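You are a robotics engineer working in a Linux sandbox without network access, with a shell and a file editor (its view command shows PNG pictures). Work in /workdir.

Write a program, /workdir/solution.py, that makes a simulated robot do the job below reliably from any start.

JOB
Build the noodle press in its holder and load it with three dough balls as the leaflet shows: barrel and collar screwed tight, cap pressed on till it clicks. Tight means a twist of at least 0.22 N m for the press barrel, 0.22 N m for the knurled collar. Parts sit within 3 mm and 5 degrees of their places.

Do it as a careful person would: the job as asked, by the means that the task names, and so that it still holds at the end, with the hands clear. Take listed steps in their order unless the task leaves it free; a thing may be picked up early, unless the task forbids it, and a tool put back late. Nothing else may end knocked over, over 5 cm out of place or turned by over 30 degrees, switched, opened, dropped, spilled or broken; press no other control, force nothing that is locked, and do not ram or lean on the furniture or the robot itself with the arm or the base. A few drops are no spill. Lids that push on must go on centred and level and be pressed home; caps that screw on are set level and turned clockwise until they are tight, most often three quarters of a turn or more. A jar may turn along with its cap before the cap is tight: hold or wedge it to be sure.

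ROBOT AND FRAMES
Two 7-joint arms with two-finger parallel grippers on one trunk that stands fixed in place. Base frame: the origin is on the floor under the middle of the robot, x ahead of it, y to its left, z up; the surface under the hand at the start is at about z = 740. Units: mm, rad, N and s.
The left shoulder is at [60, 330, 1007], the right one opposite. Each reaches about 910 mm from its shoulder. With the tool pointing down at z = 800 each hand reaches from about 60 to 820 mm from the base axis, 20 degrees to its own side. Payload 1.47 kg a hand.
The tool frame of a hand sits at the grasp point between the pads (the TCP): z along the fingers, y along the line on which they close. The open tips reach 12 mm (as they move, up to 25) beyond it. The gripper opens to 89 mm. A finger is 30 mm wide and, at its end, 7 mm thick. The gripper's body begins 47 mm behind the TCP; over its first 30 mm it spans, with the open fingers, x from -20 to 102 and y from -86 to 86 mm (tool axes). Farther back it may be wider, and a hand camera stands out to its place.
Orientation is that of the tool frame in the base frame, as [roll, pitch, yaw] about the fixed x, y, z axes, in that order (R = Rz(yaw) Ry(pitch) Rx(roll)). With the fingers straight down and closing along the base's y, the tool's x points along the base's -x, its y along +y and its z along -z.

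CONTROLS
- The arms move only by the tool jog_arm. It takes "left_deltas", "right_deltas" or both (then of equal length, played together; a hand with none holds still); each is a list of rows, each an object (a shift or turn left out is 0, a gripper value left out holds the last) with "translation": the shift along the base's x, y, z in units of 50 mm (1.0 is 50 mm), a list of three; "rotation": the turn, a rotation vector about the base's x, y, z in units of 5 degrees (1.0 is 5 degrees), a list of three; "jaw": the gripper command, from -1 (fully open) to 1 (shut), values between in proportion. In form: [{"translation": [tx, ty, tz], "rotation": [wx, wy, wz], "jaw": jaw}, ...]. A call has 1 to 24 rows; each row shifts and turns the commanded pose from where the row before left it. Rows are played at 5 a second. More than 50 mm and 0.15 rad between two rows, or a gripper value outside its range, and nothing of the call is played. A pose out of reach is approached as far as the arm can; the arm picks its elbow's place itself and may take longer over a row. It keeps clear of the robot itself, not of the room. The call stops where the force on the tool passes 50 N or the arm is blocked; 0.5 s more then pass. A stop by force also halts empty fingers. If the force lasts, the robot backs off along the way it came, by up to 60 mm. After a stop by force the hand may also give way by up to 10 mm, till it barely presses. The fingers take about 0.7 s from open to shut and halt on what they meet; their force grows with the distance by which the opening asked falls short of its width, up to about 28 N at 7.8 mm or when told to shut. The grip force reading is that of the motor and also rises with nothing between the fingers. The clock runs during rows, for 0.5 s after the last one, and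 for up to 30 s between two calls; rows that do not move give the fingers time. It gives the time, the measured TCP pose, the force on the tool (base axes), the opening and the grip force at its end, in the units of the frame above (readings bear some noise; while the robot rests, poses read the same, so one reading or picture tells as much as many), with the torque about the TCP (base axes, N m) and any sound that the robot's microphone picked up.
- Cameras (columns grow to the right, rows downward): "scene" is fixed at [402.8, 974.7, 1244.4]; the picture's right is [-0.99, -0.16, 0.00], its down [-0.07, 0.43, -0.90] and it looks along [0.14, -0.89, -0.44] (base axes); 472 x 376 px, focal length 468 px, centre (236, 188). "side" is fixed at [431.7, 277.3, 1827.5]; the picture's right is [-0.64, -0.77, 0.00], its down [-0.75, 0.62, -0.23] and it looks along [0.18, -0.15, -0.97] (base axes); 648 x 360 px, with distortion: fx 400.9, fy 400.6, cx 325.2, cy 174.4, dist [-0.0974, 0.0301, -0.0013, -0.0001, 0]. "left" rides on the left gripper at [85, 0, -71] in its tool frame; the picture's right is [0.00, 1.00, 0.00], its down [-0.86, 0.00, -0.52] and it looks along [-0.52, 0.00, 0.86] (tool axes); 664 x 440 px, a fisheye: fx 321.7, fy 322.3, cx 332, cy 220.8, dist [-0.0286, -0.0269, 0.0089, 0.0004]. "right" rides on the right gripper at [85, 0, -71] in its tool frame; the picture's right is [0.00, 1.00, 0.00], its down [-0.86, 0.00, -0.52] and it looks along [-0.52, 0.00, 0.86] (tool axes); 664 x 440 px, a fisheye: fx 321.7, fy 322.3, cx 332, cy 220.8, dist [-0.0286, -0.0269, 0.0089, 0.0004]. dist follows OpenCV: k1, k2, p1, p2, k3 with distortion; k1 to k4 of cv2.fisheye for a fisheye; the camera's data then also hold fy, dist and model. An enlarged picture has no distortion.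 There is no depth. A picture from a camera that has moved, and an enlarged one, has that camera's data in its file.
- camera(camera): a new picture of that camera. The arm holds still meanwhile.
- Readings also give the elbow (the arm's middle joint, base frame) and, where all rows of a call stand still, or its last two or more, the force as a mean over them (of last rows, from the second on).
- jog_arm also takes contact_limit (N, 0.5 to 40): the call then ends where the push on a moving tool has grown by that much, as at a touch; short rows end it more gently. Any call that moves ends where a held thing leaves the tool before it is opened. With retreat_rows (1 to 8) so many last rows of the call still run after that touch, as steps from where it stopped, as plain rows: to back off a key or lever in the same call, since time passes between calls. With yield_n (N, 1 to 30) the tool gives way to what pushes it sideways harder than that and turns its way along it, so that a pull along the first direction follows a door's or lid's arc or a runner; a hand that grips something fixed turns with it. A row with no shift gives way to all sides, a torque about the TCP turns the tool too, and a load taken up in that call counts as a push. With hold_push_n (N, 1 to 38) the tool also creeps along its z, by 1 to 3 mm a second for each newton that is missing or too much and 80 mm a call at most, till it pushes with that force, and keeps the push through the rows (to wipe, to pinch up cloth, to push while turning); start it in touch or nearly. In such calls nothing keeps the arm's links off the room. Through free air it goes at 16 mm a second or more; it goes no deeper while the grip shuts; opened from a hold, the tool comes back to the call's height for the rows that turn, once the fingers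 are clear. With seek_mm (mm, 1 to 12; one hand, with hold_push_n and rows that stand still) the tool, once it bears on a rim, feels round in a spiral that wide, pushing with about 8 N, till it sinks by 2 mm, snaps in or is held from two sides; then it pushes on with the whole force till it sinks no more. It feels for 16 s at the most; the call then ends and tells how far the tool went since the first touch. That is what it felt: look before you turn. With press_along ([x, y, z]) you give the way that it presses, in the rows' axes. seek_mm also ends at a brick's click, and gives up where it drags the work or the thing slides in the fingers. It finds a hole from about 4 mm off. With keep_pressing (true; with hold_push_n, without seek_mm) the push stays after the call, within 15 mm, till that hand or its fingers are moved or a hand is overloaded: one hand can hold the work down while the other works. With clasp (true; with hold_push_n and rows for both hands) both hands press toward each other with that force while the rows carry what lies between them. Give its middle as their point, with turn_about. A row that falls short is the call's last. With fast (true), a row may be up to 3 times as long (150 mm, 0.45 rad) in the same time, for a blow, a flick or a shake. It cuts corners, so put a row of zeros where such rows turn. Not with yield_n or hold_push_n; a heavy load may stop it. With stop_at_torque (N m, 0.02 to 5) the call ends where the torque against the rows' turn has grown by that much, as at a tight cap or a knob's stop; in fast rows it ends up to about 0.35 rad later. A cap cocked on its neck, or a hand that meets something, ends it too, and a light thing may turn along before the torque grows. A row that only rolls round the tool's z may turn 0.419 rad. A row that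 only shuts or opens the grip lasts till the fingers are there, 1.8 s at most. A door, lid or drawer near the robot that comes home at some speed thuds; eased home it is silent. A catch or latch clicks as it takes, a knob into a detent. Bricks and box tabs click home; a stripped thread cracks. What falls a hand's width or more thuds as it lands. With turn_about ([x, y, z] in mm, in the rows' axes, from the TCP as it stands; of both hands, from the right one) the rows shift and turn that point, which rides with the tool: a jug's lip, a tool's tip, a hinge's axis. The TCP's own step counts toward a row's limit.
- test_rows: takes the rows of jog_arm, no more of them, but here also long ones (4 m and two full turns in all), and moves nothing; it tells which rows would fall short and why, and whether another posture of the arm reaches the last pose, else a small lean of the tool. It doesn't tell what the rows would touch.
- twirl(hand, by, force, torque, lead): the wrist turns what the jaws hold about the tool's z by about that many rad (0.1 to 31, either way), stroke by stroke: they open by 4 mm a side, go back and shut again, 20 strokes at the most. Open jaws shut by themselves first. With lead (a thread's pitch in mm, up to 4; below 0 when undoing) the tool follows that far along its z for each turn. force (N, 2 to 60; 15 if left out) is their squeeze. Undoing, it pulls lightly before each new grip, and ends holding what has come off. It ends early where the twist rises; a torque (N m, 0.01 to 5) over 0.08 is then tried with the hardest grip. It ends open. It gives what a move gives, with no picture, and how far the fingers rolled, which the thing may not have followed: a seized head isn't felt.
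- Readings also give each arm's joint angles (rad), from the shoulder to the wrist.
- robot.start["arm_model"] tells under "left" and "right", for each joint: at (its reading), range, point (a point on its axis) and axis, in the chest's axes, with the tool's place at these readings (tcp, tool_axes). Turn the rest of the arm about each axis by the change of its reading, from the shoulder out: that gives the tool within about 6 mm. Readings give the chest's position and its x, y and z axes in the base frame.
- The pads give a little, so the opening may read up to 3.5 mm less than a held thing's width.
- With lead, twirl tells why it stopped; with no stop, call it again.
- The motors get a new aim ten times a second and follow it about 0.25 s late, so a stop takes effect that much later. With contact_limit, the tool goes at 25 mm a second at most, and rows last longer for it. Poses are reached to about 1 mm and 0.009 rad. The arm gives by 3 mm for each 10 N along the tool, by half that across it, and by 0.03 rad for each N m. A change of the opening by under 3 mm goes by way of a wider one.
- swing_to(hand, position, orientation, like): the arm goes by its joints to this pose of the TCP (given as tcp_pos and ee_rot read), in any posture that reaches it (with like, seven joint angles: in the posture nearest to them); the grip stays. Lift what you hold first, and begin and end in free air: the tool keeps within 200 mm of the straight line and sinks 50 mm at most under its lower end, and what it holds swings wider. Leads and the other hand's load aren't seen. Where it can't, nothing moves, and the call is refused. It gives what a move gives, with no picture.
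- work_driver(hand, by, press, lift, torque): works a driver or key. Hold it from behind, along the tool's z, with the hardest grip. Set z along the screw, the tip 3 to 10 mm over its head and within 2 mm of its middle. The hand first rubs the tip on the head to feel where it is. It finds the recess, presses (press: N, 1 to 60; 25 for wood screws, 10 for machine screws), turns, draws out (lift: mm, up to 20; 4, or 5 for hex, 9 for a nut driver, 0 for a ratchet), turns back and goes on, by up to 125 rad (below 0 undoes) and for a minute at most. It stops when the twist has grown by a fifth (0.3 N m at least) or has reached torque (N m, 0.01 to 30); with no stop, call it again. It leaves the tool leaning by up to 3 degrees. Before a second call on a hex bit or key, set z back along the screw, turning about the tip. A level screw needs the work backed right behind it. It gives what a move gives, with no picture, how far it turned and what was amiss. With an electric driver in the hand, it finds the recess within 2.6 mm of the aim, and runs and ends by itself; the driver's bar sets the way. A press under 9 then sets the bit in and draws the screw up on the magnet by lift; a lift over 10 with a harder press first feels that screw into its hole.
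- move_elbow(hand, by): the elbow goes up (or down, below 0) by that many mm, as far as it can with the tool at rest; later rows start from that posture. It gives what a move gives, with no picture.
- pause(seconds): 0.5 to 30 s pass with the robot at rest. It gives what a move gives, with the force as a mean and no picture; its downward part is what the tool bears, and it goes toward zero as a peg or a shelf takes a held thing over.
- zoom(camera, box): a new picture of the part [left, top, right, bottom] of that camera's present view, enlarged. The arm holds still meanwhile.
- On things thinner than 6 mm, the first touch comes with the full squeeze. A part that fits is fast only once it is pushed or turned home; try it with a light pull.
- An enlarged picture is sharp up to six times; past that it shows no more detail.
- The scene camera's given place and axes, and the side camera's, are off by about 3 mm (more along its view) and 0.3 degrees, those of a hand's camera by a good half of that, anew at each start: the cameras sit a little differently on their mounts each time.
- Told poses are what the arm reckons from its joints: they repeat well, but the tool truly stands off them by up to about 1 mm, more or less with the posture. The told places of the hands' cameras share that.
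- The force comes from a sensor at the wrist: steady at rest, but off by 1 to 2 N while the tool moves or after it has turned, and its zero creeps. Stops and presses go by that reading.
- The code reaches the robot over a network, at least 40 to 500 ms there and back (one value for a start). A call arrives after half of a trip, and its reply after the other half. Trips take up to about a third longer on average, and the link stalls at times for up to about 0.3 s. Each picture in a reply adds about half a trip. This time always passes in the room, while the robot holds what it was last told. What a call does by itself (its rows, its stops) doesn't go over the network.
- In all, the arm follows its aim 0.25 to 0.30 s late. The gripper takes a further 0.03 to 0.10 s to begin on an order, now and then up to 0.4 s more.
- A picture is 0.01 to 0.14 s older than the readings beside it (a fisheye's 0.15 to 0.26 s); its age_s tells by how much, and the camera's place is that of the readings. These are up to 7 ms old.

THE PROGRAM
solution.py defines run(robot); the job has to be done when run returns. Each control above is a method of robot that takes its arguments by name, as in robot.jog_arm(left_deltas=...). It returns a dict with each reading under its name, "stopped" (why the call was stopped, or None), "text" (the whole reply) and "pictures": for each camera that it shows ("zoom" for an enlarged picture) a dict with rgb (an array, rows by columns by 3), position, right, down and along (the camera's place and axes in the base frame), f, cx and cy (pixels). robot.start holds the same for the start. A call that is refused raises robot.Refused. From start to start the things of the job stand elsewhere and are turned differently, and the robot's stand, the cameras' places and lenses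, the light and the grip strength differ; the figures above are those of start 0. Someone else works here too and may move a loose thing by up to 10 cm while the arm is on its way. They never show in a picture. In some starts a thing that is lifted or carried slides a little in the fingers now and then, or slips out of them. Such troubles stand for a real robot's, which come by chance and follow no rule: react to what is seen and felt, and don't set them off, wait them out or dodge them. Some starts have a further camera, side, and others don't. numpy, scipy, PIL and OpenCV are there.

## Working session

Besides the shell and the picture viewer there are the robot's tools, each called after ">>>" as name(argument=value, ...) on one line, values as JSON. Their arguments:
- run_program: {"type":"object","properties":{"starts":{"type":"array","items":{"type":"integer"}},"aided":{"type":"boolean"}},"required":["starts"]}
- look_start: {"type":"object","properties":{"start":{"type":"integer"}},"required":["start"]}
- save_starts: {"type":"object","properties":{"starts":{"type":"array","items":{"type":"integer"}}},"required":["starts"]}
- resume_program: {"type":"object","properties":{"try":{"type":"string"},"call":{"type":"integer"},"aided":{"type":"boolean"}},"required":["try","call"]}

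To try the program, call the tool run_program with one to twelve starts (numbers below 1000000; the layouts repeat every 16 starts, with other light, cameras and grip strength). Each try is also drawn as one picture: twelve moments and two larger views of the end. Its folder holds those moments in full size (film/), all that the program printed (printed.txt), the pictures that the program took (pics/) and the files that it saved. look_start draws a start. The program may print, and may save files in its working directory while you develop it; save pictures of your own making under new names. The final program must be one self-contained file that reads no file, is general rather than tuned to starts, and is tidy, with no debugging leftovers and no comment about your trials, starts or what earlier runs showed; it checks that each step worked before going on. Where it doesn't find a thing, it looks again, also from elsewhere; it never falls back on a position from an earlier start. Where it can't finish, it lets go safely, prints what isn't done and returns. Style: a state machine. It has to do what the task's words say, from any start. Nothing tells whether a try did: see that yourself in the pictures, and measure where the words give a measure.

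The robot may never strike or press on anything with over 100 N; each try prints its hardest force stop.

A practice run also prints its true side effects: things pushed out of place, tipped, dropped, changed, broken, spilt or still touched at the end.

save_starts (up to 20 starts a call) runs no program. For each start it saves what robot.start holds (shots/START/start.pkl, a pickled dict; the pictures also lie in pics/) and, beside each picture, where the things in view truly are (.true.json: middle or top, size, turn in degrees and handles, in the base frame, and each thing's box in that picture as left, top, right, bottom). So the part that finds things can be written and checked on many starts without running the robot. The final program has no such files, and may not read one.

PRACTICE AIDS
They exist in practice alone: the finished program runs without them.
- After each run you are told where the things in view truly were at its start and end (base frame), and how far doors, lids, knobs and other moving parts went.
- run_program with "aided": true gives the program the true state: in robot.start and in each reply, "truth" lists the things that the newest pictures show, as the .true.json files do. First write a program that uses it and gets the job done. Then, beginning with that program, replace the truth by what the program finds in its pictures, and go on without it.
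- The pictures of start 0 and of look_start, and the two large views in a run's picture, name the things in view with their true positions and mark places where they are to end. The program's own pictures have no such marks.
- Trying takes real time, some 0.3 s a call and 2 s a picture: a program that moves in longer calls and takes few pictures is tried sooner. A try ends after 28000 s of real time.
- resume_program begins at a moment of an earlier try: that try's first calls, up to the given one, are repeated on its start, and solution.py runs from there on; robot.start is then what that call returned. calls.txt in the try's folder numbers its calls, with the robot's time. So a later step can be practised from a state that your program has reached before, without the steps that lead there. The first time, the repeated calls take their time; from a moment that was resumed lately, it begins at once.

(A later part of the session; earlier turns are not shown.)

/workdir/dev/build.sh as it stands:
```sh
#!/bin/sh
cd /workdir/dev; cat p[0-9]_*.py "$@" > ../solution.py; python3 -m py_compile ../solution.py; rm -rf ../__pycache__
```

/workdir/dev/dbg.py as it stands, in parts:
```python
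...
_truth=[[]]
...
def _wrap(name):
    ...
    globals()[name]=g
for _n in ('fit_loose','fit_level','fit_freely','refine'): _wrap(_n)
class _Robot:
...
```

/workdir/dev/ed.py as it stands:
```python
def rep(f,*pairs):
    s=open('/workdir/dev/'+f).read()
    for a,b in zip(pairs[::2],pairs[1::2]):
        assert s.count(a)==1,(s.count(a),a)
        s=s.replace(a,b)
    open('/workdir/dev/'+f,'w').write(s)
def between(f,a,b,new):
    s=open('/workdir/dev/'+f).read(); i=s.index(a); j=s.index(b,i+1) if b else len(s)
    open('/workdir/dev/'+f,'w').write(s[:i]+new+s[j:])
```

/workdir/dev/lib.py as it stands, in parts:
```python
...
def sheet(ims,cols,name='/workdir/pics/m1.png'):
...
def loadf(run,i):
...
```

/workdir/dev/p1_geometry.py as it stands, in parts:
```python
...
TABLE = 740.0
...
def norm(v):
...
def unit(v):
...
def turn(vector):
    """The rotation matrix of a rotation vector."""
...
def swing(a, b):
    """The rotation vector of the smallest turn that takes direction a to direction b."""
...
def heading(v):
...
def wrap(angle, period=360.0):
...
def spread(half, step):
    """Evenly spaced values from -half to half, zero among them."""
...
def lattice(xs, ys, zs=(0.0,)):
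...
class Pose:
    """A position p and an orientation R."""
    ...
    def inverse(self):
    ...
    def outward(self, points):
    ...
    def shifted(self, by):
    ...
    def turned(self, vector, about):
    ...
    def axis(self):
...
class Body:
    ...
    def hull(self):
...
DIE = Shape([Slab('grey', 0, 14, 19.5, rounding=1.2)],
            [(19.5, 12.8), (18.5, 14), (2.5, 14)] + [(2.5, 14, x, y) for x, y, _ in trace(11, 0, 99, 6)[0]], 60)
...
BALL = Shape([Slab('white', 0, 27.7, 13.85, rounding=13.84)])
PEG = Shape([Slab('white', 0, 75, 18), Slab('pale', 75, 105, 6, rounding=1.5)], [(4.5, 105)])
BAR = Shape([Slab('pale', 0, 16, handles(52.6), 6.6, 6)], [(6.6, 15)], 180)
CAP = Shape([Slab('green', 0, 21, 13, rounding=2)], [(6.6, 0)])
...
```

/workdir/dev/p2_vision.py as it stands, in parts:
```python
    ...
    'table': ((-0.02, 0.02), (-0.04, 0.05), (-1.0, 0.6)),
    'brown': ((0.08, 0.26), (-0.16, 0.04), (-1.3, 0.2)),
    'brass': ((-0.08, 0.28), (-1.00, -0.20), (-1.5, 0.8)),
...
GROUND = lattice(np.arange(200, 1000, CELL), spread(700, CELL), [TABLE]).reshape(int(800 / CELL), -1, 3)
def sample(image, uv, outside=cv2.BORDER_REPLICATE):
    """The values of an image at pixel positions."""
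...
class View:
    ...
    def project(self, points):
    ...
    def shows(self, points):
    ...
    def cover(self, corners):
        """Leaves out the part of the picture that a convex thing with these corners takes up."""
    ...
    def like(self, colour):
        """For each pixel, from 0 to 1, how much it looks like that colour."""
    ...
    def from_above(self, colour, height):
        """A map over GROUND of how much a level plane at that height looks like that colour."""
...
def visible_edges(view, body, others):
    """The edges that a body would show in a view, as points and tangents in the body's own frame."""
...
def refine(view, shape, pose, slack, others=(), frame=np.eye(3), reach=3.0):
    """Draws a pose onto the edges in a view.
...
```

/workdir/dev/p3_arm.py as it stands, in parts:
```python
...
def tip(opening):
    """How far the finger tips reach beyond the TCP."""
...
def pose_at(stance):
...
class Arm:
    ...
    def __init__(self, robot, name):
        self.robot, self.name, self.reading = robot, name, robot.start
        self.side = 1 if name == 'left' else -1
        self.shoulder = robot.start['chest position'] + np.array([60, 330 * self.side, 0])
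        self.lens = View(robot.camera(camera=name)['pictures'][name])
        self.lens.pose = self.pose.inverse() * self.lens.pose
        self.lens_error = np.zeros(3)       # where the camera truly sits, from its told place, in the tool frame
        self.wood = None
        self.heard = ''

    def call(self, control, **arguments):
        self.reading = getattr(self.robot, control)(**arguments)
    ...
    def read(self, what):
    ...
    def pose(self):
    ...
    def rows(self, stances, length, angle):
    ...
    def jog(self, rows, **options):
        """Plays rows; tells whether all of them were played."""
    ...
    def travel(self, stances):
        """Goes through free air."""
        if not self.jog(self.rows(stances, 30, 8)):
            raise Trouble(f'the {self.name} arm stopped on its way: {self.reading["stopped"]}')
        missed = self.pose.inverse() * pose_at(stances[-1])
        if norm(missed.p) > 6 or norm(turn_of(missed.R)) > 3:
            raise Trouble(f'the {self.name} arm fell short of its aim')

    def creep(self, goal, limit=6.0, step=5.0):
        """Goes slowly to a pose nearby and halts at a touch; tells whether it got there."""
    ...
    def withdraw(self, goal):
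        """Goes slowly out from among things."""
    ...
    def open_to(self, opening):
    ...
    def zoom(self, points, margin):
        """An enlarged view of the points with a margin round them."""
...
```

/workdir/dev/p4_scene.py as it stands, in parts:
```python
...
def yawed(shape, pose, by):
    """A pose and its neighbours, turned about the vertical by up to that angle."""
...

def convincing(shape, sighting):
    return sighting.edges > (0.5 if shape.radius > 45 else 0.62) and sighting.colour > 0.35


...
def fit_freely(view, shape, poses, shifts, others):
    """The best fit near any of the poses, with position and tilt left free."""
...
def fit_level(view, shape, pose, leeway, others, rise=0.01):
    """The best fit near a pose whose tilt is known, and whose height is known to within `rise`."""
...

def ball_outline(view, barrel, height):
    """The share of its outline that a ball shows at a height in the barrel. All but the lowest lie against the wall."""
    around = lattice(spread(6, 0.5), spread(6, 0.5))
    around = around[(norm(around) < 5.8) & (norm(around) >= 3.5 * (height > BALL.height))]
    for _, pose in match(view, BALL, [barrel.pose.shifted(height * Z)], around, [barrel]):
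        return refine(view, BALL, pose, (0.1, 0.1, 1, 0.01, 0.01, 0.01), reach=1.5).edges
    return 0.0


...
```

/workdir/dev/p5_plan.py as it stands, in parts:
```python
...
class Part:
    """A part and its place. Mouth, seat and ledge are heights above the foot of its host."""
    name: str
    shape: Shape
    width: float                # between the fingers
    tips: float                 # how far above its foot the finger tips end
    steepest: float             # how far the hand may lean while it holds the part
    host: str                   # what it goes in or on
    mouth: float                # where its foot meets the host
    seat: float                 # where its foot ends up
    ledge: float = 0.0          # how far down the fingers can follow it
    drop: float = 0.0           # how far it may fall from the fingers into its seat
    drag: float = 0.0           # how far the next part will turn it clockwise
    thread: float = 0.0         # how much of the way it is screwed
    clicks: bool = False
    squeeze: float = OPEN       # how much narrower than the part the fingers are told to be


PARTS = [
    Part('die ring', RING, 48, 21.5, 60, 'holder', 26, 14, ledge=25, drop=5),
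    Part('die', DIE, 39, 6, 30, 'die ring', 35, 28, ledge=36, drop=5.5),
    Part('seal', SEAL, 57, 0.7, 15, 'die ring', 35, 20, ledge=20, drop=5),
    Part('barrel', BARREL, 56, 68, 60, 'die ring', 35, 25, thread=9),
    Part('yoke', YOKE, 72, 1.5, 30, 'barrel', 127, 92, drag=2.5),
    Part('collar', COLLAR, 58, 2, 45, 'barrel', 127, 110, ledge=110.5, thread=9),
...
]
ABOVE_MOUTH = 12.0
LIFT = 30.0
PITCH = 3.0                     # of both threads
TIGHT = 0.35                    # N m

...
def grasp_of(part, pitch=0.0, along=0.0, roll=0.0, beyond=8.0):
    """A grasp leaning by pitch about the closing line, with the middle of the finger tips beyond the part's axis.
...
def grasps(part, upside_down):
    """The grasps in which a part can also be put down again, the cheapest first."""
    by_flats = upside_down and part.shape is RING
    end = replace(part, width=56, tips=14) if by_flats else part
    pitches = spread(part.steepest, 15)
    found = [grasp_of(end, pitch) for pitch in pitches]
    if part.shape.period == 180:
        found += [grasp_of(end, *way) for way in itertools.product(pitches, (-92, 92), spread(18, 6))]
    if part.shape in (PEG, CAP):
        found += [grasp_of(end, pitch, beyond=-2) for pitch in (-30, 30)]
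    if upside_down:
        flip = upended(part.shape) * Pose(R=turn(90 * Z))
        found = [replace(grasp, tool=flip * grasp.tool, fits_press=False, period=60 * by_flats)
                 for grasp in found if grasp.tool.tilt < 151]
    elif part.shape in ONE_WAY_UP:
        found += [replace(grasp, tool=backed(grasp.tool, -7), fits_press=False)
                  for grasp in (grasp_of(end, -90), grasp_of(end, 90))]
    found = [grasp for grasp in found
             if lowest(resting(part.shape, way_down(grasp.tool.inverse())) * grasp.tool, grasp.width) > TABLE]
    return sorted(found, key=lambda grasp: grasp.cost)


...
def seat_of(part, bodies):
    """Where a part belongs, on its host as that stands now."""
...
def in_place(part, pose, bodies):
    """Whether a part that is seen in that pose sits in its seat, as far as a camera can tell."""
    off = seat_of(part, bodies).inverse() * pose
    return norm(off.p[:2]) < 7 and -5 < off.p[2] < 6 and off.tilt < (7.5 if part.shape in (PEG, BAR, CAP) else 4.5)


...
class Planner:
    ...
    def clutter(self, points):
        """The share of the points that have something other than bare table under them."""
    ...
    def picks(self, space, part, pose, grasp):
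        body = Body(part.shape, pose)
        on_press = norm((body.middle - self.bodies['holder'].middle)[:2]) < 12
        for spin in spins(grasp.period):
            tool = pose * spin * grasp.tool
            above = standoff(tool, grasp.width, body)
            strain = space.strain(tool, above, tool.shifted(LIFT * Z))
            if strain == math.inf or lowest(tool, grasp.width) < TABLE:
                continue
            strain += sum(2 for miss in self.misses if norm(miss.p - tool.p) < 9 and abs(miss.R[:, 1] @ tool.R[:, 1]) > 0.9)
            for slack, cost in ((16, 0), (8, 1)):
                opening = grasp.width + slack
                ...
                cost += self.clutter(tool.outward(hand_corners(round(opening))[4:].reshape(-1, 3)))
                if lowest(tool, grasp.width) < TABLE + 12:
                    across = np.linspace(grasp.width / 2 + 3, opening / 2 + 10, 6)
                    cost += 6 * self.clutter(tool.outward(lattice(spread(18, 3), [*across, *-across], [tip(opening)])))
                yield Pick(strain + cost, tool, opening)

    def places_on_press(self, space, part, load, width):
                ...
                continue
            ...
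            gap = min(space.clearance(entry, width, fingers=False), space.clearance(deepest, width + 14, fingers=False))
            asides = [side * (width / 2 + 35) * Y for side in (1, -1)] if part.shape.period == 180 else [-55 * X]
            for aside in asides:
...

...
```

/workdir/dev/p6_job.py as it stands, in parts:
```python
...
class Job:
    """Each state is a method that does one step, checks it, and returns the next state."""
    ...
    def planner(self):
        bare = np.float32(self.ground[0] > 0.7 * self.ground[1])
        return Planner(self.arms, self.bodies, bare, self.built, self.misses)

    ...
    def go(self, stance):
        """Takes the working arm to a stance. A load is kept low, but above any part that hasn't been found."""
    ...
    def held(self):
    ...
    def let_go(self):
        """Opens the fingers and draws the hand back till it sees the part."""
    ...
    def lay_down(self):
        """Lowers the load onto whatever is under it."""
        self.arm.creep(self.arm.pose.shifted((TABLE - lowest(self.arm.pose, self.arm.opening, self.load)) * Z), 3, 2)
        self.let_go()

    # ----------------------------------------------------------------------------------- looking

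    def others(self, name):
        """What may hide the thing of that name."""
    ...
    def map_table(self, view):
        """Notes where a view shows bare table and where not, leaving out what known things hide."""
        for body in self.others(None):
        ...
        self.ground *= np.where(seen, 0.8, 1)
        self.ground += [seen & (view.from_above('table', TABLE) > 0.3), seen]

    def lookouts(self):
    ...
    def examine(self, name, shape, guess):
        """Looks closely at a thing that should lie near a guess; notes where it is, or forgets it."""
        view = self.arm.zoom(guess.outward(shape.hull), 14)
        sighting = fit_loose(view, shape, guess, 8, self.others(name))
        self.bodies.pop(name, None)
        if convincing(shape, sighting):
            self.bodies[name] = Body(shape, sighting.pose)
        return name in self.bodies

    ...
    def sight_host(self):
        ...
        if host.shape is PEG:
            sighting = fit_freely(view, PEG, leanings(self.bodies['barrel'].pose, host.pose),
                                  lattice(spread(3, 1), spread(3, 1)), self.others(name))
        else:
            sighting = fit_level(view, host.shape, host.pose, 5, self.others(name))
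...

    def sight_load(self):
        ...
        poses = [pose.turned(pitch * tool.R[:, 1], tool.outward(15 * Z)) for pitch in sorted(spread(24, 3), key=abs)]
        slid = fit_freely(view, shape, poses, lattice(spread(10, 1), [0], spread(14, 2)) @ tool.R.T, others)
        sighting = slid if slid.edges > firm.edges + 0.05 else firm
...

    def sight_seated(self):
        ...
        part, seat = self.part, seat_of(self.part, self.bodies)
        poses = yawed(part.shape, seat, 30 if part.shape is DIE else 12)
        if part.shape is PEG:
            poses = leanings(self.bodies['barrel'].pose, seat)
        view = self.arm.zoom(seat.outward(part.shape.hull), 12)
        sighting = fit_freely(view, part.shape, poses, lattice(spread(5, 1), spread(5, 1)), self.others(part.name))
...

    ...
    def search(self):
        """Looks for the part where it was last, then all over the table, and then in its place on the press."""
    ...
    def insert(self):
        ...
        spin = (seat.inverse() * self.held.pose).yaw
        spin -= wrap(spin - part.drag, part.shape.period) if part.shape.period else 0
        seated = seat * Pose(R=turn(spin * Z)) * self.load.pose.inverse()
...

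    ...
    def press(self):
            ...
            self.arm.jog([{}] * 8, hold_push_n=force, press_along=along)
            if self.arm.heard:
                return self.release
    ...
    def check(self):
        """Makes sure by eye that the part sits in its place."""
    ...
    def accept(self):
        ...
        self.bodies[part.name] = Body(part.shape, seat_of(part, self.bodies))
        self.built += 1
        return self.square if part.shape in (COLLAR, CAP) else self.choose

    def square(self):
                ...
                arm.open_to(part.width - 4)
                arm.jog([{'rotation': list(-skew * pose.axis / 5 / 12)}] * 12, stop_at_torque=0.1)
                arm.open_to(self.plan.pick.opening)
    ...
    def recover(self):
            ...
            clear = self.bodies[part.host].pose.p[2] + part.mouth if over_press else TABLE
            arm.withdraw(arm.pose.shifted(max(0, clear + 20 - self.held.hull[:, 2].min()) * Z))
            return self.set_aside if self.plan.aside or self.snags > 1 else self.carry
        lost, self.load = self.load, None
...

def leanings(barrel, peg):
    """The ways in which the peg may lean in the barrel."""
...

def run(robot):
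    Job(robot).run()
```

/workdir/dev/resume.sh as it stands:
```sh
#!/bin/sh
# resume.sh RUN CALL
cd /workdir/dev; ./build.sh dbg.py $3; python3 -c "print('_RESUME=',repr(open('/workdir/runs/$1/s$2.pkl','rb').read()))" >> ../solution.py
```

```bash
cd /workdir/dev && grep -H -B1 "  plan" ../runs/022_start{6,7}/out.txt ../runs/021_start4/out.txt | grep "SEAL\|BALL\|DIE\|CAP" | sed 's/..\/runs\///;s/out.txt. *//' | cut -c1-90; cat > t21.py <<'E'
from lib import *
import subprocess,re,sys
L=subprocess.run('grep -H -B1 "  plan" ../runs/022_start6/out.txt ../runs/022_start7/out.txt ../runs/021_start4/out.txt | grep "SEAL\\|BALL\\|DIE\\|CAP"',shell=True,capture_output=True,text=True).stdout.splitlines()
ims=[]
for l in L:
    run=re.search(r'runs/(\w+)/',l)[1]; i=int(re.search(r'#(\d+)',l)[1])
    f=loadf(run,i); b=Body(f.shape,f.pose); v=f.view
    v.cover(b.hull)
    g=lattice(spread(60,2.5),spread(60,2.5),[0]).reshape(49,49,3)+b.middle*(1,1,0)+TABLE*Z
    seen=v.shows(g); like=sample(v.like('table'),v.project(g))>0.3
    g2=lattice(spread(60,.625),spread(60,.625),[0]).reshape(193,193,3)+b.middle*(1,1,0)+TABLE*Z
    im=sample(v.rgb,v.project(g2),cv2.BORDER_CONSTANT).copy()
    for a,c in zip(*np.nonzero(seen&~like)): im[max(0,a*4-1):a*4+1,max(0,c*4-1):c*4+1]=(0,0,255)
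    cv2.putText(im,f'{run[4:]} {i}',(3,13),0,0.42,(255,255,0),1); ims.append(im)
sheet(ims[:28],7)
E
python3 t21.py
```

```text
022_start6/#31 fit_loose DIE [ 751.4 -251.8  747.0] tilt 0.0 yaw 56.6 e 0.03 c 0.00 err [ 
022_start6/#45 fit_loose DIE [454.5 367.7 747.0] tilt 0.0 yaw -13.6 e 0.95 c 0.75 err [0.5
022_start6/#50 fit_loose SEAL [625.3 365.0 742.5] tilt 0.0 yaw 0.0 e 0.88 c 0.99 err [ 0.3
022_start6/#52 fit_loose SEAL [625.5 365.2 742.5] tilt 0.0 yaw 0.0 e 0.89 c 1.00 err [ 0.5
022_start6/#54 fit_loose SEAL [625.2 365.5 742.5] tilt 0.0 yaw 0.0 e 0.92 c 0.99 err [ 0.2
022_start6/#56 fit_loose SEAL [626.1 366.0 742.5] tilt 0.0 yaw -0.0 e 0.83 c 1.00 err [ 1.
022_start6/#58 fit_loose SEAL [672.1 410.9 749.8] tilt 13.4 yaw -0.4 e 0.95 c 1.00 err [ 0
022_start6/#68 fit_loose BALL [708.9 277.3 753.8] tilt 0.0 yaw -0.0 e 0.92 c 1.00 err [ 0.
022_start6/#70 fit_loose CAP [672.8 -51.5 750.5] tilt 0.0 yaw 0.0 e 0.96 c 0.95 err [-0.2 
022_start6/#91 fit_loose BALL [569.9 319.6 753.8] tilt 0.0 yaw 119.9 e 0.87 c 0.74 err [-0
022_start6/#97 fit_loose BALL [ 787.7 -277.9  753.8] tilt 0.0 yaw 0.0 e 0.11 c 0.09 err [1
022_start6/#104 fit_loose BALL [523.1  -6.1 753.9] tilt 0.0 yaw -0.0 e 0.94 c 0.89 err [ 1
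022_start6/#111 fit_loose BALL [ 679.6 -244.8  753.8] tilt 0.0 yaw 0.0 e 0.91 c 1.00 err [
022_start6/#131 fit_loose CAP [531.2  39.3 750.5] tilt 0.0 yaw 105.2 e 0.95 c 0.98 err [ 0
022_start7/#33 fit_loose DIE [537.7 302.3 747.0] tilt 0.0 yaw 22.3 e 0.90 c 0.75 err [-0.3
022_start7/#35 fit_loose DIE [540.5 262.8 747.0] tilt 0.0 yaw -0.3 e 0.91 c 0.75 err [-0.5
022_start7/#40 fit_loose SEAL [588.6 401.5 748.3] tilt 12.7 yaw 0.0 e 0.95 c 1.00 err [ 0.
022_start7/#69 fit_loose BALL [525.3 149.3 753.8] tilt 0.0 yaw -0.0 e 0.87 c 0.98 err [-0.
022_start7/#75 fit_loose BALL [441.2 -71.8 753.8] tilt 0.0 yaw -0.0 e 0.91 c 0.87 err [ 0.
022_start7/#82 fit_loose BALL [ 383.9 -212.0  753.8] tilt 0.0 yaw -0.0 e 0.96 c 0.87 err [
022_start7/#102 fit_loose CAP [464.4 194.9 750.5] tilt 0.0 yaw -0.0 e 0.89 c 0.96 err [ 0.
021_start4/#34 fit_loose DIE [509.1 291.1 747.0] tilt 0.0 yaw -0.0 e 0.93 c 0.72 err [ 0.1
021_start4/#40 fit_loose DIE [645.3  69.0 794.5] tilt 10.5 yaw -45.5 e 0.96 c 0.76 err [ 0
021_start4/#45 fit_loose SEAL [640.7 359.5 748.7] tilt 10.8 yaw 0.5 e 0.96 c 1.00 err [-0.
021_start4/#48 fit_loose SEAL [614.0 363.8 742.5] tilt 0.0 yaw -0.0 e 0.88 c 0.98 err [-0.
021_start4/#58 fit_loose CAP [723.9  88.3 750.5] tilt 0.0 yaw -0.0 e 0.86 c 1.00 err [-1.1
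021_start4/#78 fit_loose BALL [732.1 -71.9 753.8] tilt 0.0 yaw -0.0 e 0.90 c 1.00 err [ 0.
021_start4/#85 fit_loose BALL [ 540.8 -282.0  753.9] tilt 0.0 yaw 0.0 e 0.94 c 0.99 err [ 
021_start4/#92 fit_loose BALL [486.6  30.4 753.9] tilt 0.0 yaw -0.0 e 0.96 c 0.69 err [-0.
021_start4/#111 fit_loose CAP [569.1 239.8 750.5] tilt 0.0 yaw 75.1 e 0.91 c 1.00 err [-0.
```

View /workdir/pics/m1.png

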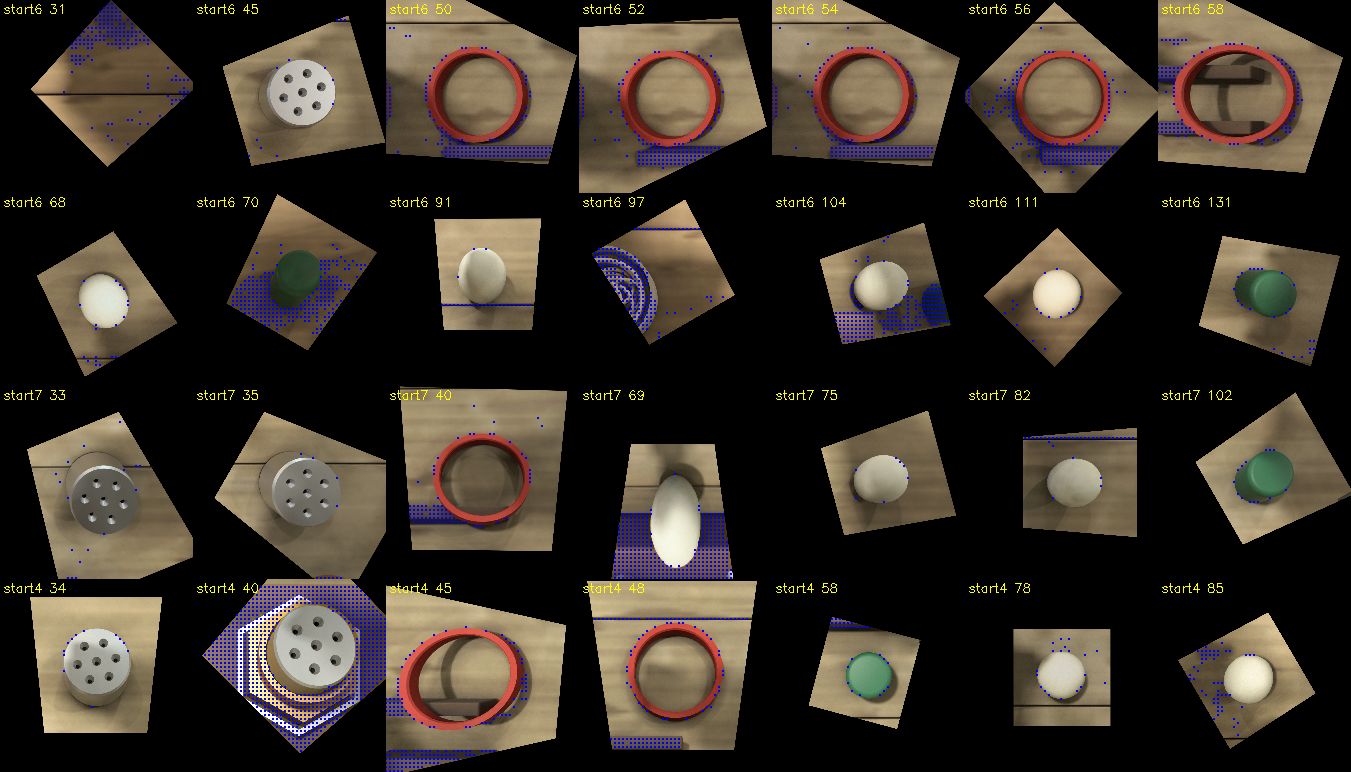

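```bash
cd /workdir/dev && python3 - <<'E'
from ed import *
rep('p2_vision.py',"    'brown':","    'shade': ((-0.06, 0.01), (0.00, 0.15), (-2.0, -0.7)),\n    'brown':")
s=open('t21.py').read()
s=s.replace("like=sample(v.like('table'),v.project(g))>0.3","like=cv2.medianBlur(np.uint8((sample(v.like('table')+v.like('shade'),v.project(g))>0.3)|~seen),3)>0")
open('t21.py','w').write(s)
E
python3 t21.py
```

```text
(no output)
```

View /workdir/pics/m1.png

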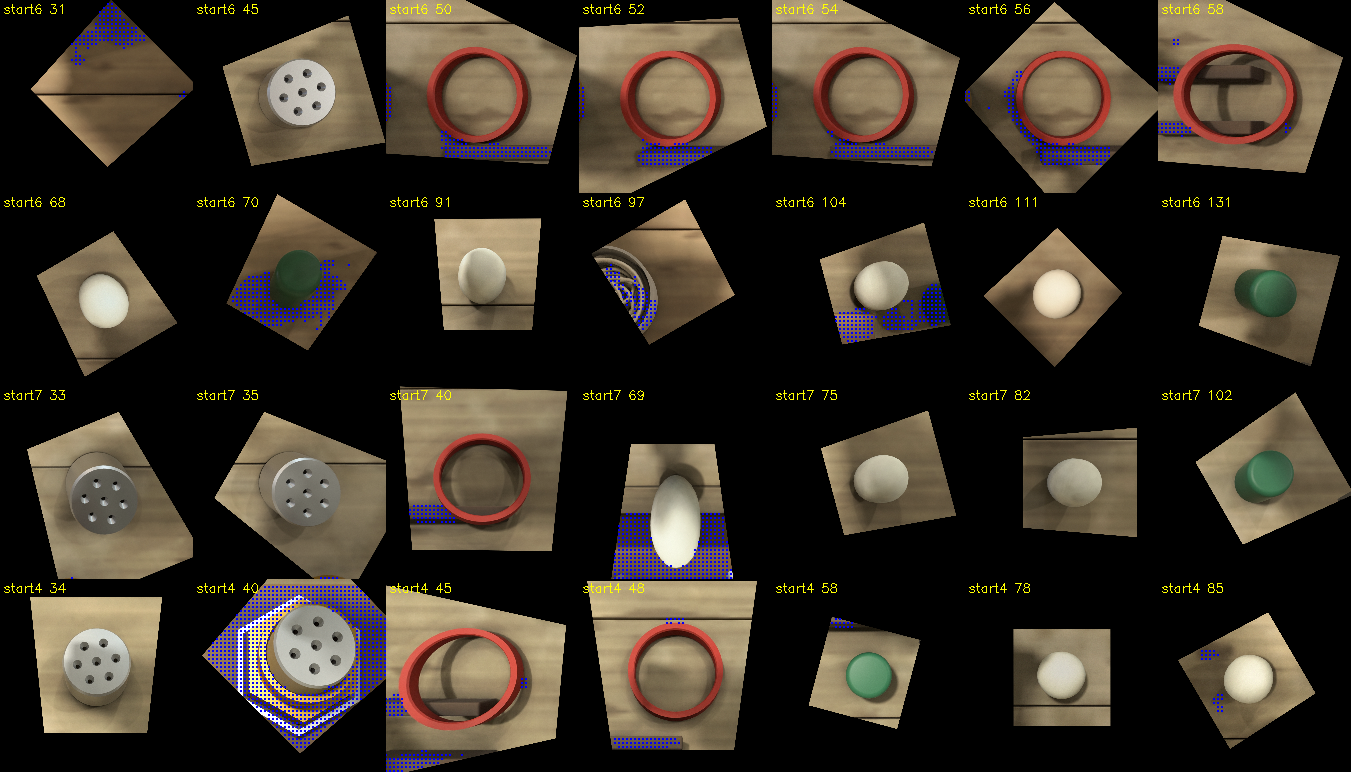

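```bash
cd /workdir/dev && python3 - <<'E'
from ed import *
rep('p2_vision.py',"    'shade': ((-0.06, 0.01), (0.00, 0.15), (-2.0, -0.7)),\n","")
rep('p3_arm.py',"        self.heard = ''\n","        self.heard = ''\n        self.wary = False                   # whether it has lately run into something\n",
'''        """Goes through free air."""
        if not self.jog(self.rows(stances, 30, 8)):
            raise''','''        """Goes through free air; slowly, and halting at a touch, if it is wary."""
        if not (self.jog(self.rows(stances, 8, 4), contact_limit=10) if self.wary else self.jog(self.rows(stances, 30, 8))):
            self.wary = True
            raise''')
rep('p4_scene.py','''def convincing(shape, sighting):
    return sighting.edges > (0.5 if shape.radius > 45 else 0.62) and sighting.colour > 0.35
''','''def convincing(view, shape, sighting):
    """Whether enough of a shape was seen. The plainer it is, the better it has to fit."""
    whole = len(visible_edges(view, Body(shape, sighting.pose), [])[0])
    needed = 0.75 if shape is BALL else 0.6 if shape.radius < 45 else 0.5
    return sighting.edges > needed and sighting.colour > 0.35 and sighting.count > 0.45 * whole
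''','''def ball_outline(''','''def leaning(seat, aside):
    """The pose of the peg when its top stands that far aside. It pivots inside the barrel."""
    return seat.turned(swing(Z, aside * (1, 1, 0) + 90 * Z), seat.outward(15 * Z))


def leanings(seat):
    return [seat] + [leaning(seat, turn(yaw * Z) @ X * 4.7) for yaw in range(0, 360, 45)]


def fit_peg(view, seat, others):
    """The best fit of the peg as it stands on the dough."""
    best = max((fit_level(view, PEG, pose, 2, others) for pose in leanings(seat)), key=lambda fit: fit.edges)
    return replace(best, pose=leaning(seat, best.pose.outward(PEG.height * Z) - seat.p))


def ball_outline(''')
rep('p5_plan.py',"    drag: float = 0.0           # how far the next part will turn it clockwise\n","",", drag=2.5)",")",
"ABOVE_MOUTH = 12.0","PART_NAMED = {part.name: part for part in PARTS}\nABOVE_MOUTH = 12.0",
"LIFT = 30.0\n","LIFT = 30.0\nLOW_THINGS = 10.5               # the height of the rails and boards on the table\n",
'''    if part.shape in (PEG, CAP):
        found +=''','''    elif part.tips < LOW_THINGS < part.shape.height:
        found.append(replace(grasp_of(replace(end, tips=LOW_THINGS + 0.3)), cost=55 / part.shape.height))
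    if part.shape in (PEG, CAP):
        found +=''',
'''    off = seat_of(part, bodies).inverse() * pose
    return norm(off.p[:2]) < 7 and -5 < off.p[2] < 6 and off.tilt < (7.5 if part.shape in (PEG, BAR, CAP) else 4.5)
''','''    aside, tilt = (10, 7.5) if part.shape in (PEG, BAR, CAP) else (7, 4.5)
    above = pose.p[2] - seat_of(part, bodies).p[2]
    return norm((pose.p - bodies['holder'].pose.p)[:2]) < aside and -5 < above < 6 and pose.tilt < tilt
''',
"strain += sum(2 for miss in self.misses if norm(miss.p - tool.p) < 9 and abs(miss.R[:, 1] @ tool.R[:, 1]) > 0.9)",
"strain += sum(3 * (miss.R[:, 1] @ tool.R[:, 1]) ** 4 for miss in self.misses if norm(miss.p - tool.p) < 15)",
"< TABLE + 12:","< TABLE + LOW_THINGS:",
"cost += 6 * self.clutter(tool.outward(lattice(spread(18, 3), [*across, *-across], [tip(opening)])))",
"cost += 8 * self.clutter(tool.outward(lattice(spread(18, 3), [*across, *-across], [tip(opening)]))) ** 0.5",
"asides = [side * (width / 2 + 35) * Y for side in (1, -1)] if part.shape.period == 180 else [-55 * X]",
"asides = [(-45, side * (width / 2 + 35), 0) for side in (1, -1)] if part.shape.period == 180 else [-55 * X]")
rep('p6_job.py','''        bare = np.float32(self.ground[0] > 0.7 * self.ground[1])
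''','''        bare = cv2.medianBlur(np.float32(self.ground[0] > 0.65 * self.ground[1]), 3)
''',
'''        """Notes where a view shows bare table and where not, leaving out what known things hide."""''',
'''        """Notes where a view shows bare table and where not, leaving out what known things hide. Near counts most."""''',
'''        self.ground += [seen & (view.from_above('table', TABLE) > 0.3), seen]
''','''        self.ground += [seen & (view.from_above('table', TABLE) > 0.3), seen] / norm(GROUND - view.pose.p) ** 2
''',
"guess.outward(shape.hull), 14)","guess.outward(shape.hull), 20)",
'''        if convincing(shape, sighting):
            self.bodies[name] = Body(shape, sighting.pose)
''','''        if convincing(view, shape, sighting):
            self.bodies[name] = Body(shape, sighting.pose)
            self.map_table(view)
''',
'''            sighting = fit_freely(view, PEG, leanings(self.bodies['barrel'].pose, host.pose),
                                  lattice(spread(3, 1), spread(3, 1)), self.others(name))
''','''            sighting = fit_peg(view, seat_of(PART_NAMED[name], self.bodies), self.others(name))
''',
'''        slid = fit_freely(view, shape, poses, lattice''','''        poses += yawed(shape, pose, 8)[1::2]
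        slid = fit_freely(view, shape, poses, lattice''',
'''        poses = yawed(part.shape, seat, 30 if part.shape is DIE else 12)
        if part.shape is PEG:
            poses = leanings(self.bodies['barrel'].pose, seat)
''','''        poses = leanings(seat) if part.shape is PEG else yawed(part.shape, seat, 30 if part.shape is DIE else 12)
''',
"wrap(spin - part.drag, part.shape.period)","wrap(spin, part.shape.period)",
"            if self.arm.heard:","            if 'snap' in self.arm.heard or 'click' in self.arm.heard:",
'''        self.let_go()
        return self.check

    def inspect''','''        """Lets go. A part that was felt to get tight or heard to click needs no further check."""
        self.let_go()
        return self.accept if self.part.thread or self.part.clicks else self.check

    def inspect''',
"        self.built += 1\n","        self.built += 1\n        self.arm.wary = False\n",
"stop_at_torque=0.1)","stop_at_torque=0.3 if skew > 0 else 0.18)",
'''            arm.withdraw(arm.pose.shifted(max(0, clear + 20 - self.held.hull[:, 2].min()) * Z))
''','''            if self.snags > 3 and not over_press:
                self.lay_down()
                return self.search
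            arm.withdraw(arm.pose.shifted(max(15 * arm.wary, clear + 20 - self.held.hull[:, 2].min()) * Z))
''')
between('p6_job.py','def leanings(barrel, peg):','def run(robot):','')
rep('dbg.py',"for _n in ('fit_loose','fit_level','fit_freely','refine'): _wrap(_n)","_fp=fit_peg\ndef fit_peg_(view,shape,seat,_,others): return _fp(view,seat,others)\nfor _n in ('fit_loose','fit_level','fit_freely','refine','fit_peg_'): _wrap(_n)\ndef fit_peg(view,seat,others): return fit_peg_(view,PEG,seat,0,others)")
E
./build.sh dbg.py
```

```text
(no output)
```

>>> run_program(starts=[8,9,10,11], aided=true)

```text
start 8: the program ran to its end; ended at 994 s after 413 calls; force stops 0; side effects: none; picture: runs/023_start8/film.png
truly, at the start (base frame, mm): six-sided die ring middle [550.0, 242.0, 757.0], turned 115.0 degrees; seven-hole die middle [451.0, 365.0, 747.0], turned -150.0 degrees; rubber seal middle [604.0, 449.0, 742.0], turned 67.0 degrees; dark handle yoke middle [782.0, 373.0, 749.0], turned -93.0 degrees; stiff dough ball middle [679.0, -53.0, 754.0], turned 143.0 degrees; stiff dough ball middle [413.0, 98.0, 754.0], turned -177.0 degrees; stiff dough ball middle [528.0, 146.0, 754.0], turned -103.0 degrees; plunger peg middle [671.0, 39.0, 792.0], turned 179.0 degrees; pale plunger bar middle [782.0, -8.0, 748.0], turned -90.0 degrees; press barrel middle [684.0, 340.0, 803.0], turned -108.0 degrees; knurled collar middle [447.0, 191.0, 747.0], turned -75.0 degrees; plunger cap middle [687.0, -131.0, 750.0], turned 108.0 degrees
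truly, at the end (base frame, mm): six-sided die ring middle [645.0, 170.0, 771.0], turned 30.0 degrees; seven-hole die middle [645.0, 170.0, 789.0], turned -150.0 degrees; rubber seal middle [645.0, 170.0, 776.0], turned -37.0 degrees; dark handle yoke middle [646.0, 170.0, 880.0], turned 88.0 degrees; stiff dough ball middle [650.0, 170.0, 810.0], turned 108.0 degrees; stiff dough ball middle [640.0, 170.0, 836.0], turned -65.0 degrees; stiff dough ball middle [650.0, 169.0, 862.0], turned -99.0 degrees; plunger peg middle [643.0, 170.0, 928.0], turned -149.0 degrees; pale plunger bar middle [640.0, 170.0, 959.0], turned -88.0 degrees; press barrel middle [645.0, 170.0, 842.0], turned -27.0 degrees; knurled collar middle [645.0, 170.0, 896.0], turned -56.0 degrees; plunger cap middle [640.0, 170.0, 978.0], turned 78.0 degrees
The press is built and loaded.

start 9: the program ran to its end; ended at 1082 s after 457 calls; force stops 0; side effects: none; picture: runs/023_start9/film.png
truly, at the start (base frame, mm): six-sided die ring middle [558.0, 246.0, 757.0], turned -140.0 degrees; seven-hole die middle [617.0, 506.0, 747.0], turned -76.0 degrees; rubber seal middle [699.0, 430.0, 748.0], turned 75.0 degrees; dark handle yoke middle [837.0, 358.0, 749.0], turned -85.0 degrees; stiff dough ball middle [664.0, -10.0, 754.0], turned 119.0 degrees; stiff dough ball middle [583.0, 74.0, 754.0], turned 136.0 degrees; stiff dough ball middle [520.0, -121.0, 754.0], turned -27.0 degrees; plunger peg middle [563.0, -57.0, 792.0], turned -132.0 degrees; pale plunger bar middle [821.0, -82.0, 748.0], turned 79.0 degrees; press barrel middle [688.0, 306.0, 803.0], turned 75.0 degrees; knurled collar middle [489.0, 35.0, 747.0], turned -162.0 degrees; plunger cap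 middle [453.0, -195.0, 750.0], turned -141.0 degrees
truly, at the end (base frame, mm): six-sided die ring middle [695.0, 120.0, 771.0], turned -148.0 degrees; seven-hole die middle [695.0, 120.0, 789.0], turned 152.0 degrees; rubber seal middle [695.0, 120.0, 776.0], turned 4.0 degrees; dark handle yoke middle [696.0, 120.0, 880.0], turned 89.0 degrees; stiff dough ball middle [691.0, 117.0, 810.0], turned 179.0 degrees; stiff dough ball middle [692.0, 117.0, 862.0], turned 134.0 degrees; stiff dough ball middle [699.0, 123.0, 836.0], turned 72.0 degrees; plunger peg middle [696.0, 122.0, 928.0], turned -161.0 degrees; pale plunger bar middle [698.0, 123.0, 959.0], turned 90.0 degrees; press barrel middle [695.0, 120.0, 842.0], turned 128.0 degrees; knurled collar middle [695.0, 120.0, 896.0], turned 158.0 degrees; plunger cap middle [698.0, 124.0, 978.0], turned -142.0 degrees
bar: the fingers met something on the way down
bar: it is not seen in its place
The press is built and loaded.

start 10: the program ran to its end; ended at 999 s after 385 calls; force stops 0; side effects: none; picture: runs/023_start10/film.png
truly, at the start (base frame, mm): six-sided die ring middle [483.0, 177.0, 757.0], turned 10.0 degrees; seven-hole die middle [543.0, 303.0, 747.0], turned 56.0 degrees; rubber seal middle [624.0, 283.0, 752.0], turned 97.0 degrees; dark handle yoke middle [743.0, 198.0, 749.0], turned -93.0 degrees; stiff dough ball middle [334.0, -218.0, 754.0], turned 97.0 degrees; stiff dough ball middle [531.0, -156.0, 762.0], turned 72.0 degrees; stiff dough ball middle [618.0, -195.0, 754.0], turned 159.0 degrees; plunger peg middle [464.0, -169.0, 792.0], turned -76.0 degrees; pale plunger bar middle [738.0, -182.0, 748.0], turned 91.0 degrees; press barrel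 middle [630.0, 140.0, 803.0], turned 39.0 degrees; knurled collar middle [449.0, -19.0, 747.0], turned 144.0 degrees; plunger cap middle [581.0, -104.0, 750.0], turned -66.0 degrees
truly, at the end (base frame, mm): six-sided die ring middle [595.0, 20.0, 771.0], turned -28.0 degrees; seven-hole die middle [595.0, 20.0, 789.0], turned 93.0 degrees; rubber seal middle [596.0, 20.0, 776.0], turned 38.0 degrees; dark handle yoke middle [595.0, 21.0, 880.0], turned -92.0 degrees; stiff dough ball middle [596.0, 16.0, 862.0], turned -86.0 degrees; stiff dough ball middle [598.0, 16.0, 810.0], turned 132.0 degrees; stiff dough ball middle [594.0, 25.0, 836.0], turned 41.0 degrees; plunger peg middle [594.0, 23.0, 928.0], turned -62.0 degrees; pale plunger bar middle [594.0, 24.0, 959.0], turned 90.0 degrees; press barrel middle [595.0, 20.0, 842.0], turned -58.0 degrees; knurled collar middle [595.0, 20.0, 896.0], turned 132.0 degrees; plunger cap middle [594.0, 26.0, 977.0], turned -67.0 degrees; purple lined steaming tray middle [580.0, -495.0, 765.0], turned -96.0 degrees
The press is built and loaded.

start 11: the program ran to its end; ended at 1147 s after 528 calls; force stops 0; side effects: none; picture: runs/023_start11/film.png
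truly, at the start (base frame, mm): six-sided die ring middle [403.0, 126.0, 757.0], turned -87.0 degrees; seven-hole die middle [520.0, 351.0, 747.0], turned -158.0 degrees; rubber seal middle [611.0, 247.0, 742.0], turned 78.0 degrees; dark handle yoke middle [731.0, 273.0, 749.0], turned -94.0 degrees; stiff dough ball middle [368.0, -20.0, 754.0], turned -63.0 degrees; stiff dough ball middle [608.0, -266.0, 754.0], turned -35.0 degrees; stiff dough ball middle [514.0, -300.0, 754.0], turned 44.0 degrees; plunger peg middle [494.0, 69.0, 792.0], turned -19.0 degrees; pale plunger bar middle [713.0, -83.0, 748.0], turned -94.0 degrees; press barrel middle [428.0, 212.0, 803.0], turned 108.0 degrees; knurled collar middle [621.0, -142.0, 747.0], turned 72.0 degrees; plunger cap middle [628.0, -27.0, 750.0], turned 172.0 degrees
truly, at the end (base frame, mm): six-sided die ring middle [595.0, 70.0, 771.0], turned -90.0 degrees; seven-hole die middle [595.0, 70.0, 789.0], turned 90.0 degrees; rubber seal middle [595.0, 70.0, 776.0], turned 164.0 degrees; dark handle yoke middle [596.0, 69.0, 880.0], turned -92.0 degrees; stiff dough ball middle [593.0, 74.0, 862.0], turned 102.0 degrees; stiff dough ball middle [593.0, 74.0, 810.0], turned 22.0 degrees; stiff dough ball middle [598.0, 66.0, 836.0], turned 85.0 degrees; plunger peg middle [596.0, 68.0, 928.0], turned 57.0 degrees; pale plunger bar middle [597.0, 66.0, 959.0], turned -90.0 degrees; press barrel middle [595.0, 70.0, 842.0], turned 98.0 degrees; knurled collar middle [595.0, 70.0, 896.0], turned 179.0 degrees; plunger cap middle [598.0, 65.0, 978.0], turned -143.0 degrees; purple lined steaming tray middle [580.0, -445.0, 765.0], turned -96.0 degrees
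The press is built and loaded.
```

```bash
cd /workdir/dev; ls ../runs/023_start10/s*.pkl | tr '\n' ' '; tail -8 ../runs/023_start10/out.txt | cut -c1-200; cat > x1.py <<'E'

def _finish(self):
    arm=self.arm; self.part=PARTS[-1]; axis=self.bodies['barrel'].pose.p
    def cap(tag):
        seat=Pose((*axis[:2],967)); view=arm.zoom(seat.outward(CAP.hull),14)
        s=fit_level(view,CAP,seat,8,[]); s=refine(view,CAP,s.pose,(9,9,.3,5,5,.01))
        print(tag,'t %.0f'%self.robot.t,'cap off',(s.pose.outward(CAP.middle)-axis)[:2],'tilt %.1f'%s.pose.tilt,[(t['centre'],t['tilt']) for t in _truth[0] if 'cap' in t['name']]); return s.pose
    pose=cap('first'); above=arm.pose
    lean=unit((pose.p-axis)*(1,1,0))
    for over in (5,):
        tool=Pose(pose.p+27*Z,pose_at(arm.stance*(1,1,1,0,0,1)).R)
        arm.open_to(42); arm.creep(tool.shifted(30*Z)); arm.creep(tool,4,2); arm.open_to(24)
        arm.creep(Pose((*(axis-over*lean)[:2],tool.p[2]),turn(swing(Z,90*Z-over*lean))@tool.R),8,1)
        print('F',arm.read('contact_force'),arm.pose.p-axis)
        arm.open_to(44); arm.creep(tool.shifted(30*Z)); arm.creep(above)
        for i in range(4):
            pose=cap('after'); arm.call('pause',seconds=20)
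Job.finish=_finish
E
```

```text
../runs/023_start10/s100.pkl ../runs/023_start10/s123.pkl ../runs/023_start10/s149.pkl ../runs/023_start10/s168.pkl ../runs/023_start10/s192.pkl ../runs/023_start10/s231.pkl ../runs/023_start10/s256.pkl ../runs/023_start10/s282.pkl ../runs/023_start10/s307.pkl ../runs/023_start10/s335.pkl ../runs/023_start10/s360.pkl ../runs/023_start10/s384.pkl ../runs/023_start10/s53.pkl ../runs/023_start10/s78.pkl [379 t=984 cpu=86] press cap
     380 jog_arm {'hold_push_n': 12} [594.5, 25.3, 994.3] F [-1.1, 1.4, 11.1] w 25.7 heard: snap
[380 t=986 cpu=86] release cap
[383 t=992 cpu=86] accept cap
[383 t=992 cpu=86] square cap
     #95 fit_freely BAR [595.5  24.0 960.8] tilt 7.3 yaw 90.3 e 0.83 c 0.51 err [ 1.5 -0.0  1.8] true tilt 4 yaw 90.0
[384 t=992 cpu=87] choose bar
[384 t=992 cpu=87] finish bar
```

```bash
cd /workdir/dev && ./resume.sh 023_start10 384 x1.py
```

```text
(no output)
```

>>> resume_program(try="023_start10", call=384, aided=true)

```text
start 10: the program ran to its end; ended at 1104 s after 20 calls; force stops 0; side effects: none; picture: runs/024_start10/film.png
truly, at the start (base frame, mm): six-sided die ring middle [483.0, 177.0, 757.0], turned 10.0 degrees; seven-hole die middle [543.0, 303.0, 747.0], turned 56.0 degrees; rubber seal middle [624.0, 283.0, 752.0], turned 97.0 degrees; dark handle yoke middle [743.0, 198.0, 749.0], turned -93.0 degrees; stiff dough ball middle [334.0, -218.0, 754.0], turned 97.0 degrees; stiff dough ball middle [531.0, -156.0, 762.0], turned 72.0 degrees; stiff dough ball middle [618.0, -195.0, 754.0], turned 159.0 degrees; plunger peg middle [464.0, -169.0, 792.0], turned -76.0 degrees; pale plunger bar middle [738.0, -182.0, 748.0], turned 91.0 degrees; press barrel middle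 [630.0, 140.0, 803.0], turned 39.0 degrees; knurled collar middle [449.0, -19.0, 747.0], turned 144.0 degrees; plunger cap middle [581.0, -104.0, 750.0], turned -66.0 degrees
truly, at the end (base frame, mm): six-sided die ring middle [595.0, 20.0, 771.0], turned -28.0 degrees; seven-hole die middle [595.0, 20.0, 789.0], turned 93.0 degrees; rubber seal middle [596.0, 20.0, 776.0], turned 38.0 degrees; dark handle yoke middle [595.0, 21.0, 880.0], turned -92.0 degrees; stiff dough ball middle [596.0, 16.0, 862.0], turned -85.0 degrees; stiff dough ball middle [597.0, 16.0, 810.0], turned 132.0 degrees; stiff dough ball middle [594.0, 25.0, 836.0], turned 40.0 degrees; plunger peg middle [593.0, 21.0, 929.0], turned -62.0 degrees; pale plunger bar middle [592.0, 22.0, 959.0], turned 90.0 degrees; press barrel middle [595.0, 20.0, 842.0], turned -58.0 degrees; knurled collar middle [595.0, 20.0, 896.0], turned 132.0 degrees; plunger cap middle [591.0, 23.0, 978.0], turned -68.0 degrees; press leaflet middle [916.0, 135.0, 873.0], turned -91.0 degrees; purple lined steaming tray middle [580.0, -495.0, 765.0], turned -96.0 degrees
first t 0 cap off [0.1 5.2] tilt 4.6 [([594.0, 26.0, 977.0], 4)]
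F [-0.7  0.6  2.5] [  0.5  -4.4 216.4]
after t 1016 cap off [-3.0  2.5] tilt 4.7 [([591.0, 23.0, 978.0], 3)]
after t 1038 cap off [-3.0  2.4] tilt 4.6 [([591.0, 23.0, 978.0], 3)]
after t 1060 cap off [-3.0  2.4] tilt 4.8 [([591.0, 23.0, 978.0], 3)]
after t 1081 cap off [-3.0  2.4] tilt 4.6 [([591.0, 23.0, 978.0], 3)]
```

```bash
cd /workdir/dev && cat > x1.py <<'E'

def _finish(self):
    arm=self.arm; self.part=PARTS[-1]; axis=self.bodies['barrel'].pose.p
    print('axis',axis,'closing',arm.pose.R[:,1])
    def cap(tag):
        seat=Pose((*axis[:2],967)); view=arm.zoom(seat.outward(CAP.hull),40)
        s=fit_level(view,CAP,seat,8,[]); s=refine(view,CAP,s.pose,(9,9,.3,5,5,.01))
        print(tag,'cap off',(s.pose.outward(CAP.middle)-axis)[:2],[(t['centre'][:2],t['tilt']) for t in _truth[0] if 'cap' in t['name'] or 'peg' in t['name']]); return s.pose
    pose=cap('first'); 
    lean=unit((pose.p-axis)*(1,1,0))
    st=arm.stance; st[5]+=wrap(heading(lean)-heading(arm.pose.R[:,1]),180); arm.travel([st]); above=arm.pose
    for overs in ((5,-1),(7,-2),(-1,),(5,0)):
        tool=Pose(pose.p+27*Z,pose_at(arm.stance*(1,1,1,0,0,1)).R)
        arm.open_to(42); arm.creep(tool.shifted(30*Z)); arm.creep(tool,4,2); arm.open_to(0)
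        for over in overs:
            arm.creep(Pose((*(axis-over*lean)[:2],tool.p[2]),turn(swing(Z,90*Z-(over+1)*lean))@tool.R),8,1)
            print('F',arm.read('contact_force'),arm.pose.p-axis); cap('held')
        arm.open_to(44); arm.creep(tool.shifted(30*Z)); arm.creep(above)
        pose=cap('after %s'%(overs,))
Job.finish=_finish
E
./resume.sh 023_start10 384 x1.py
```

```text
(no output)
```

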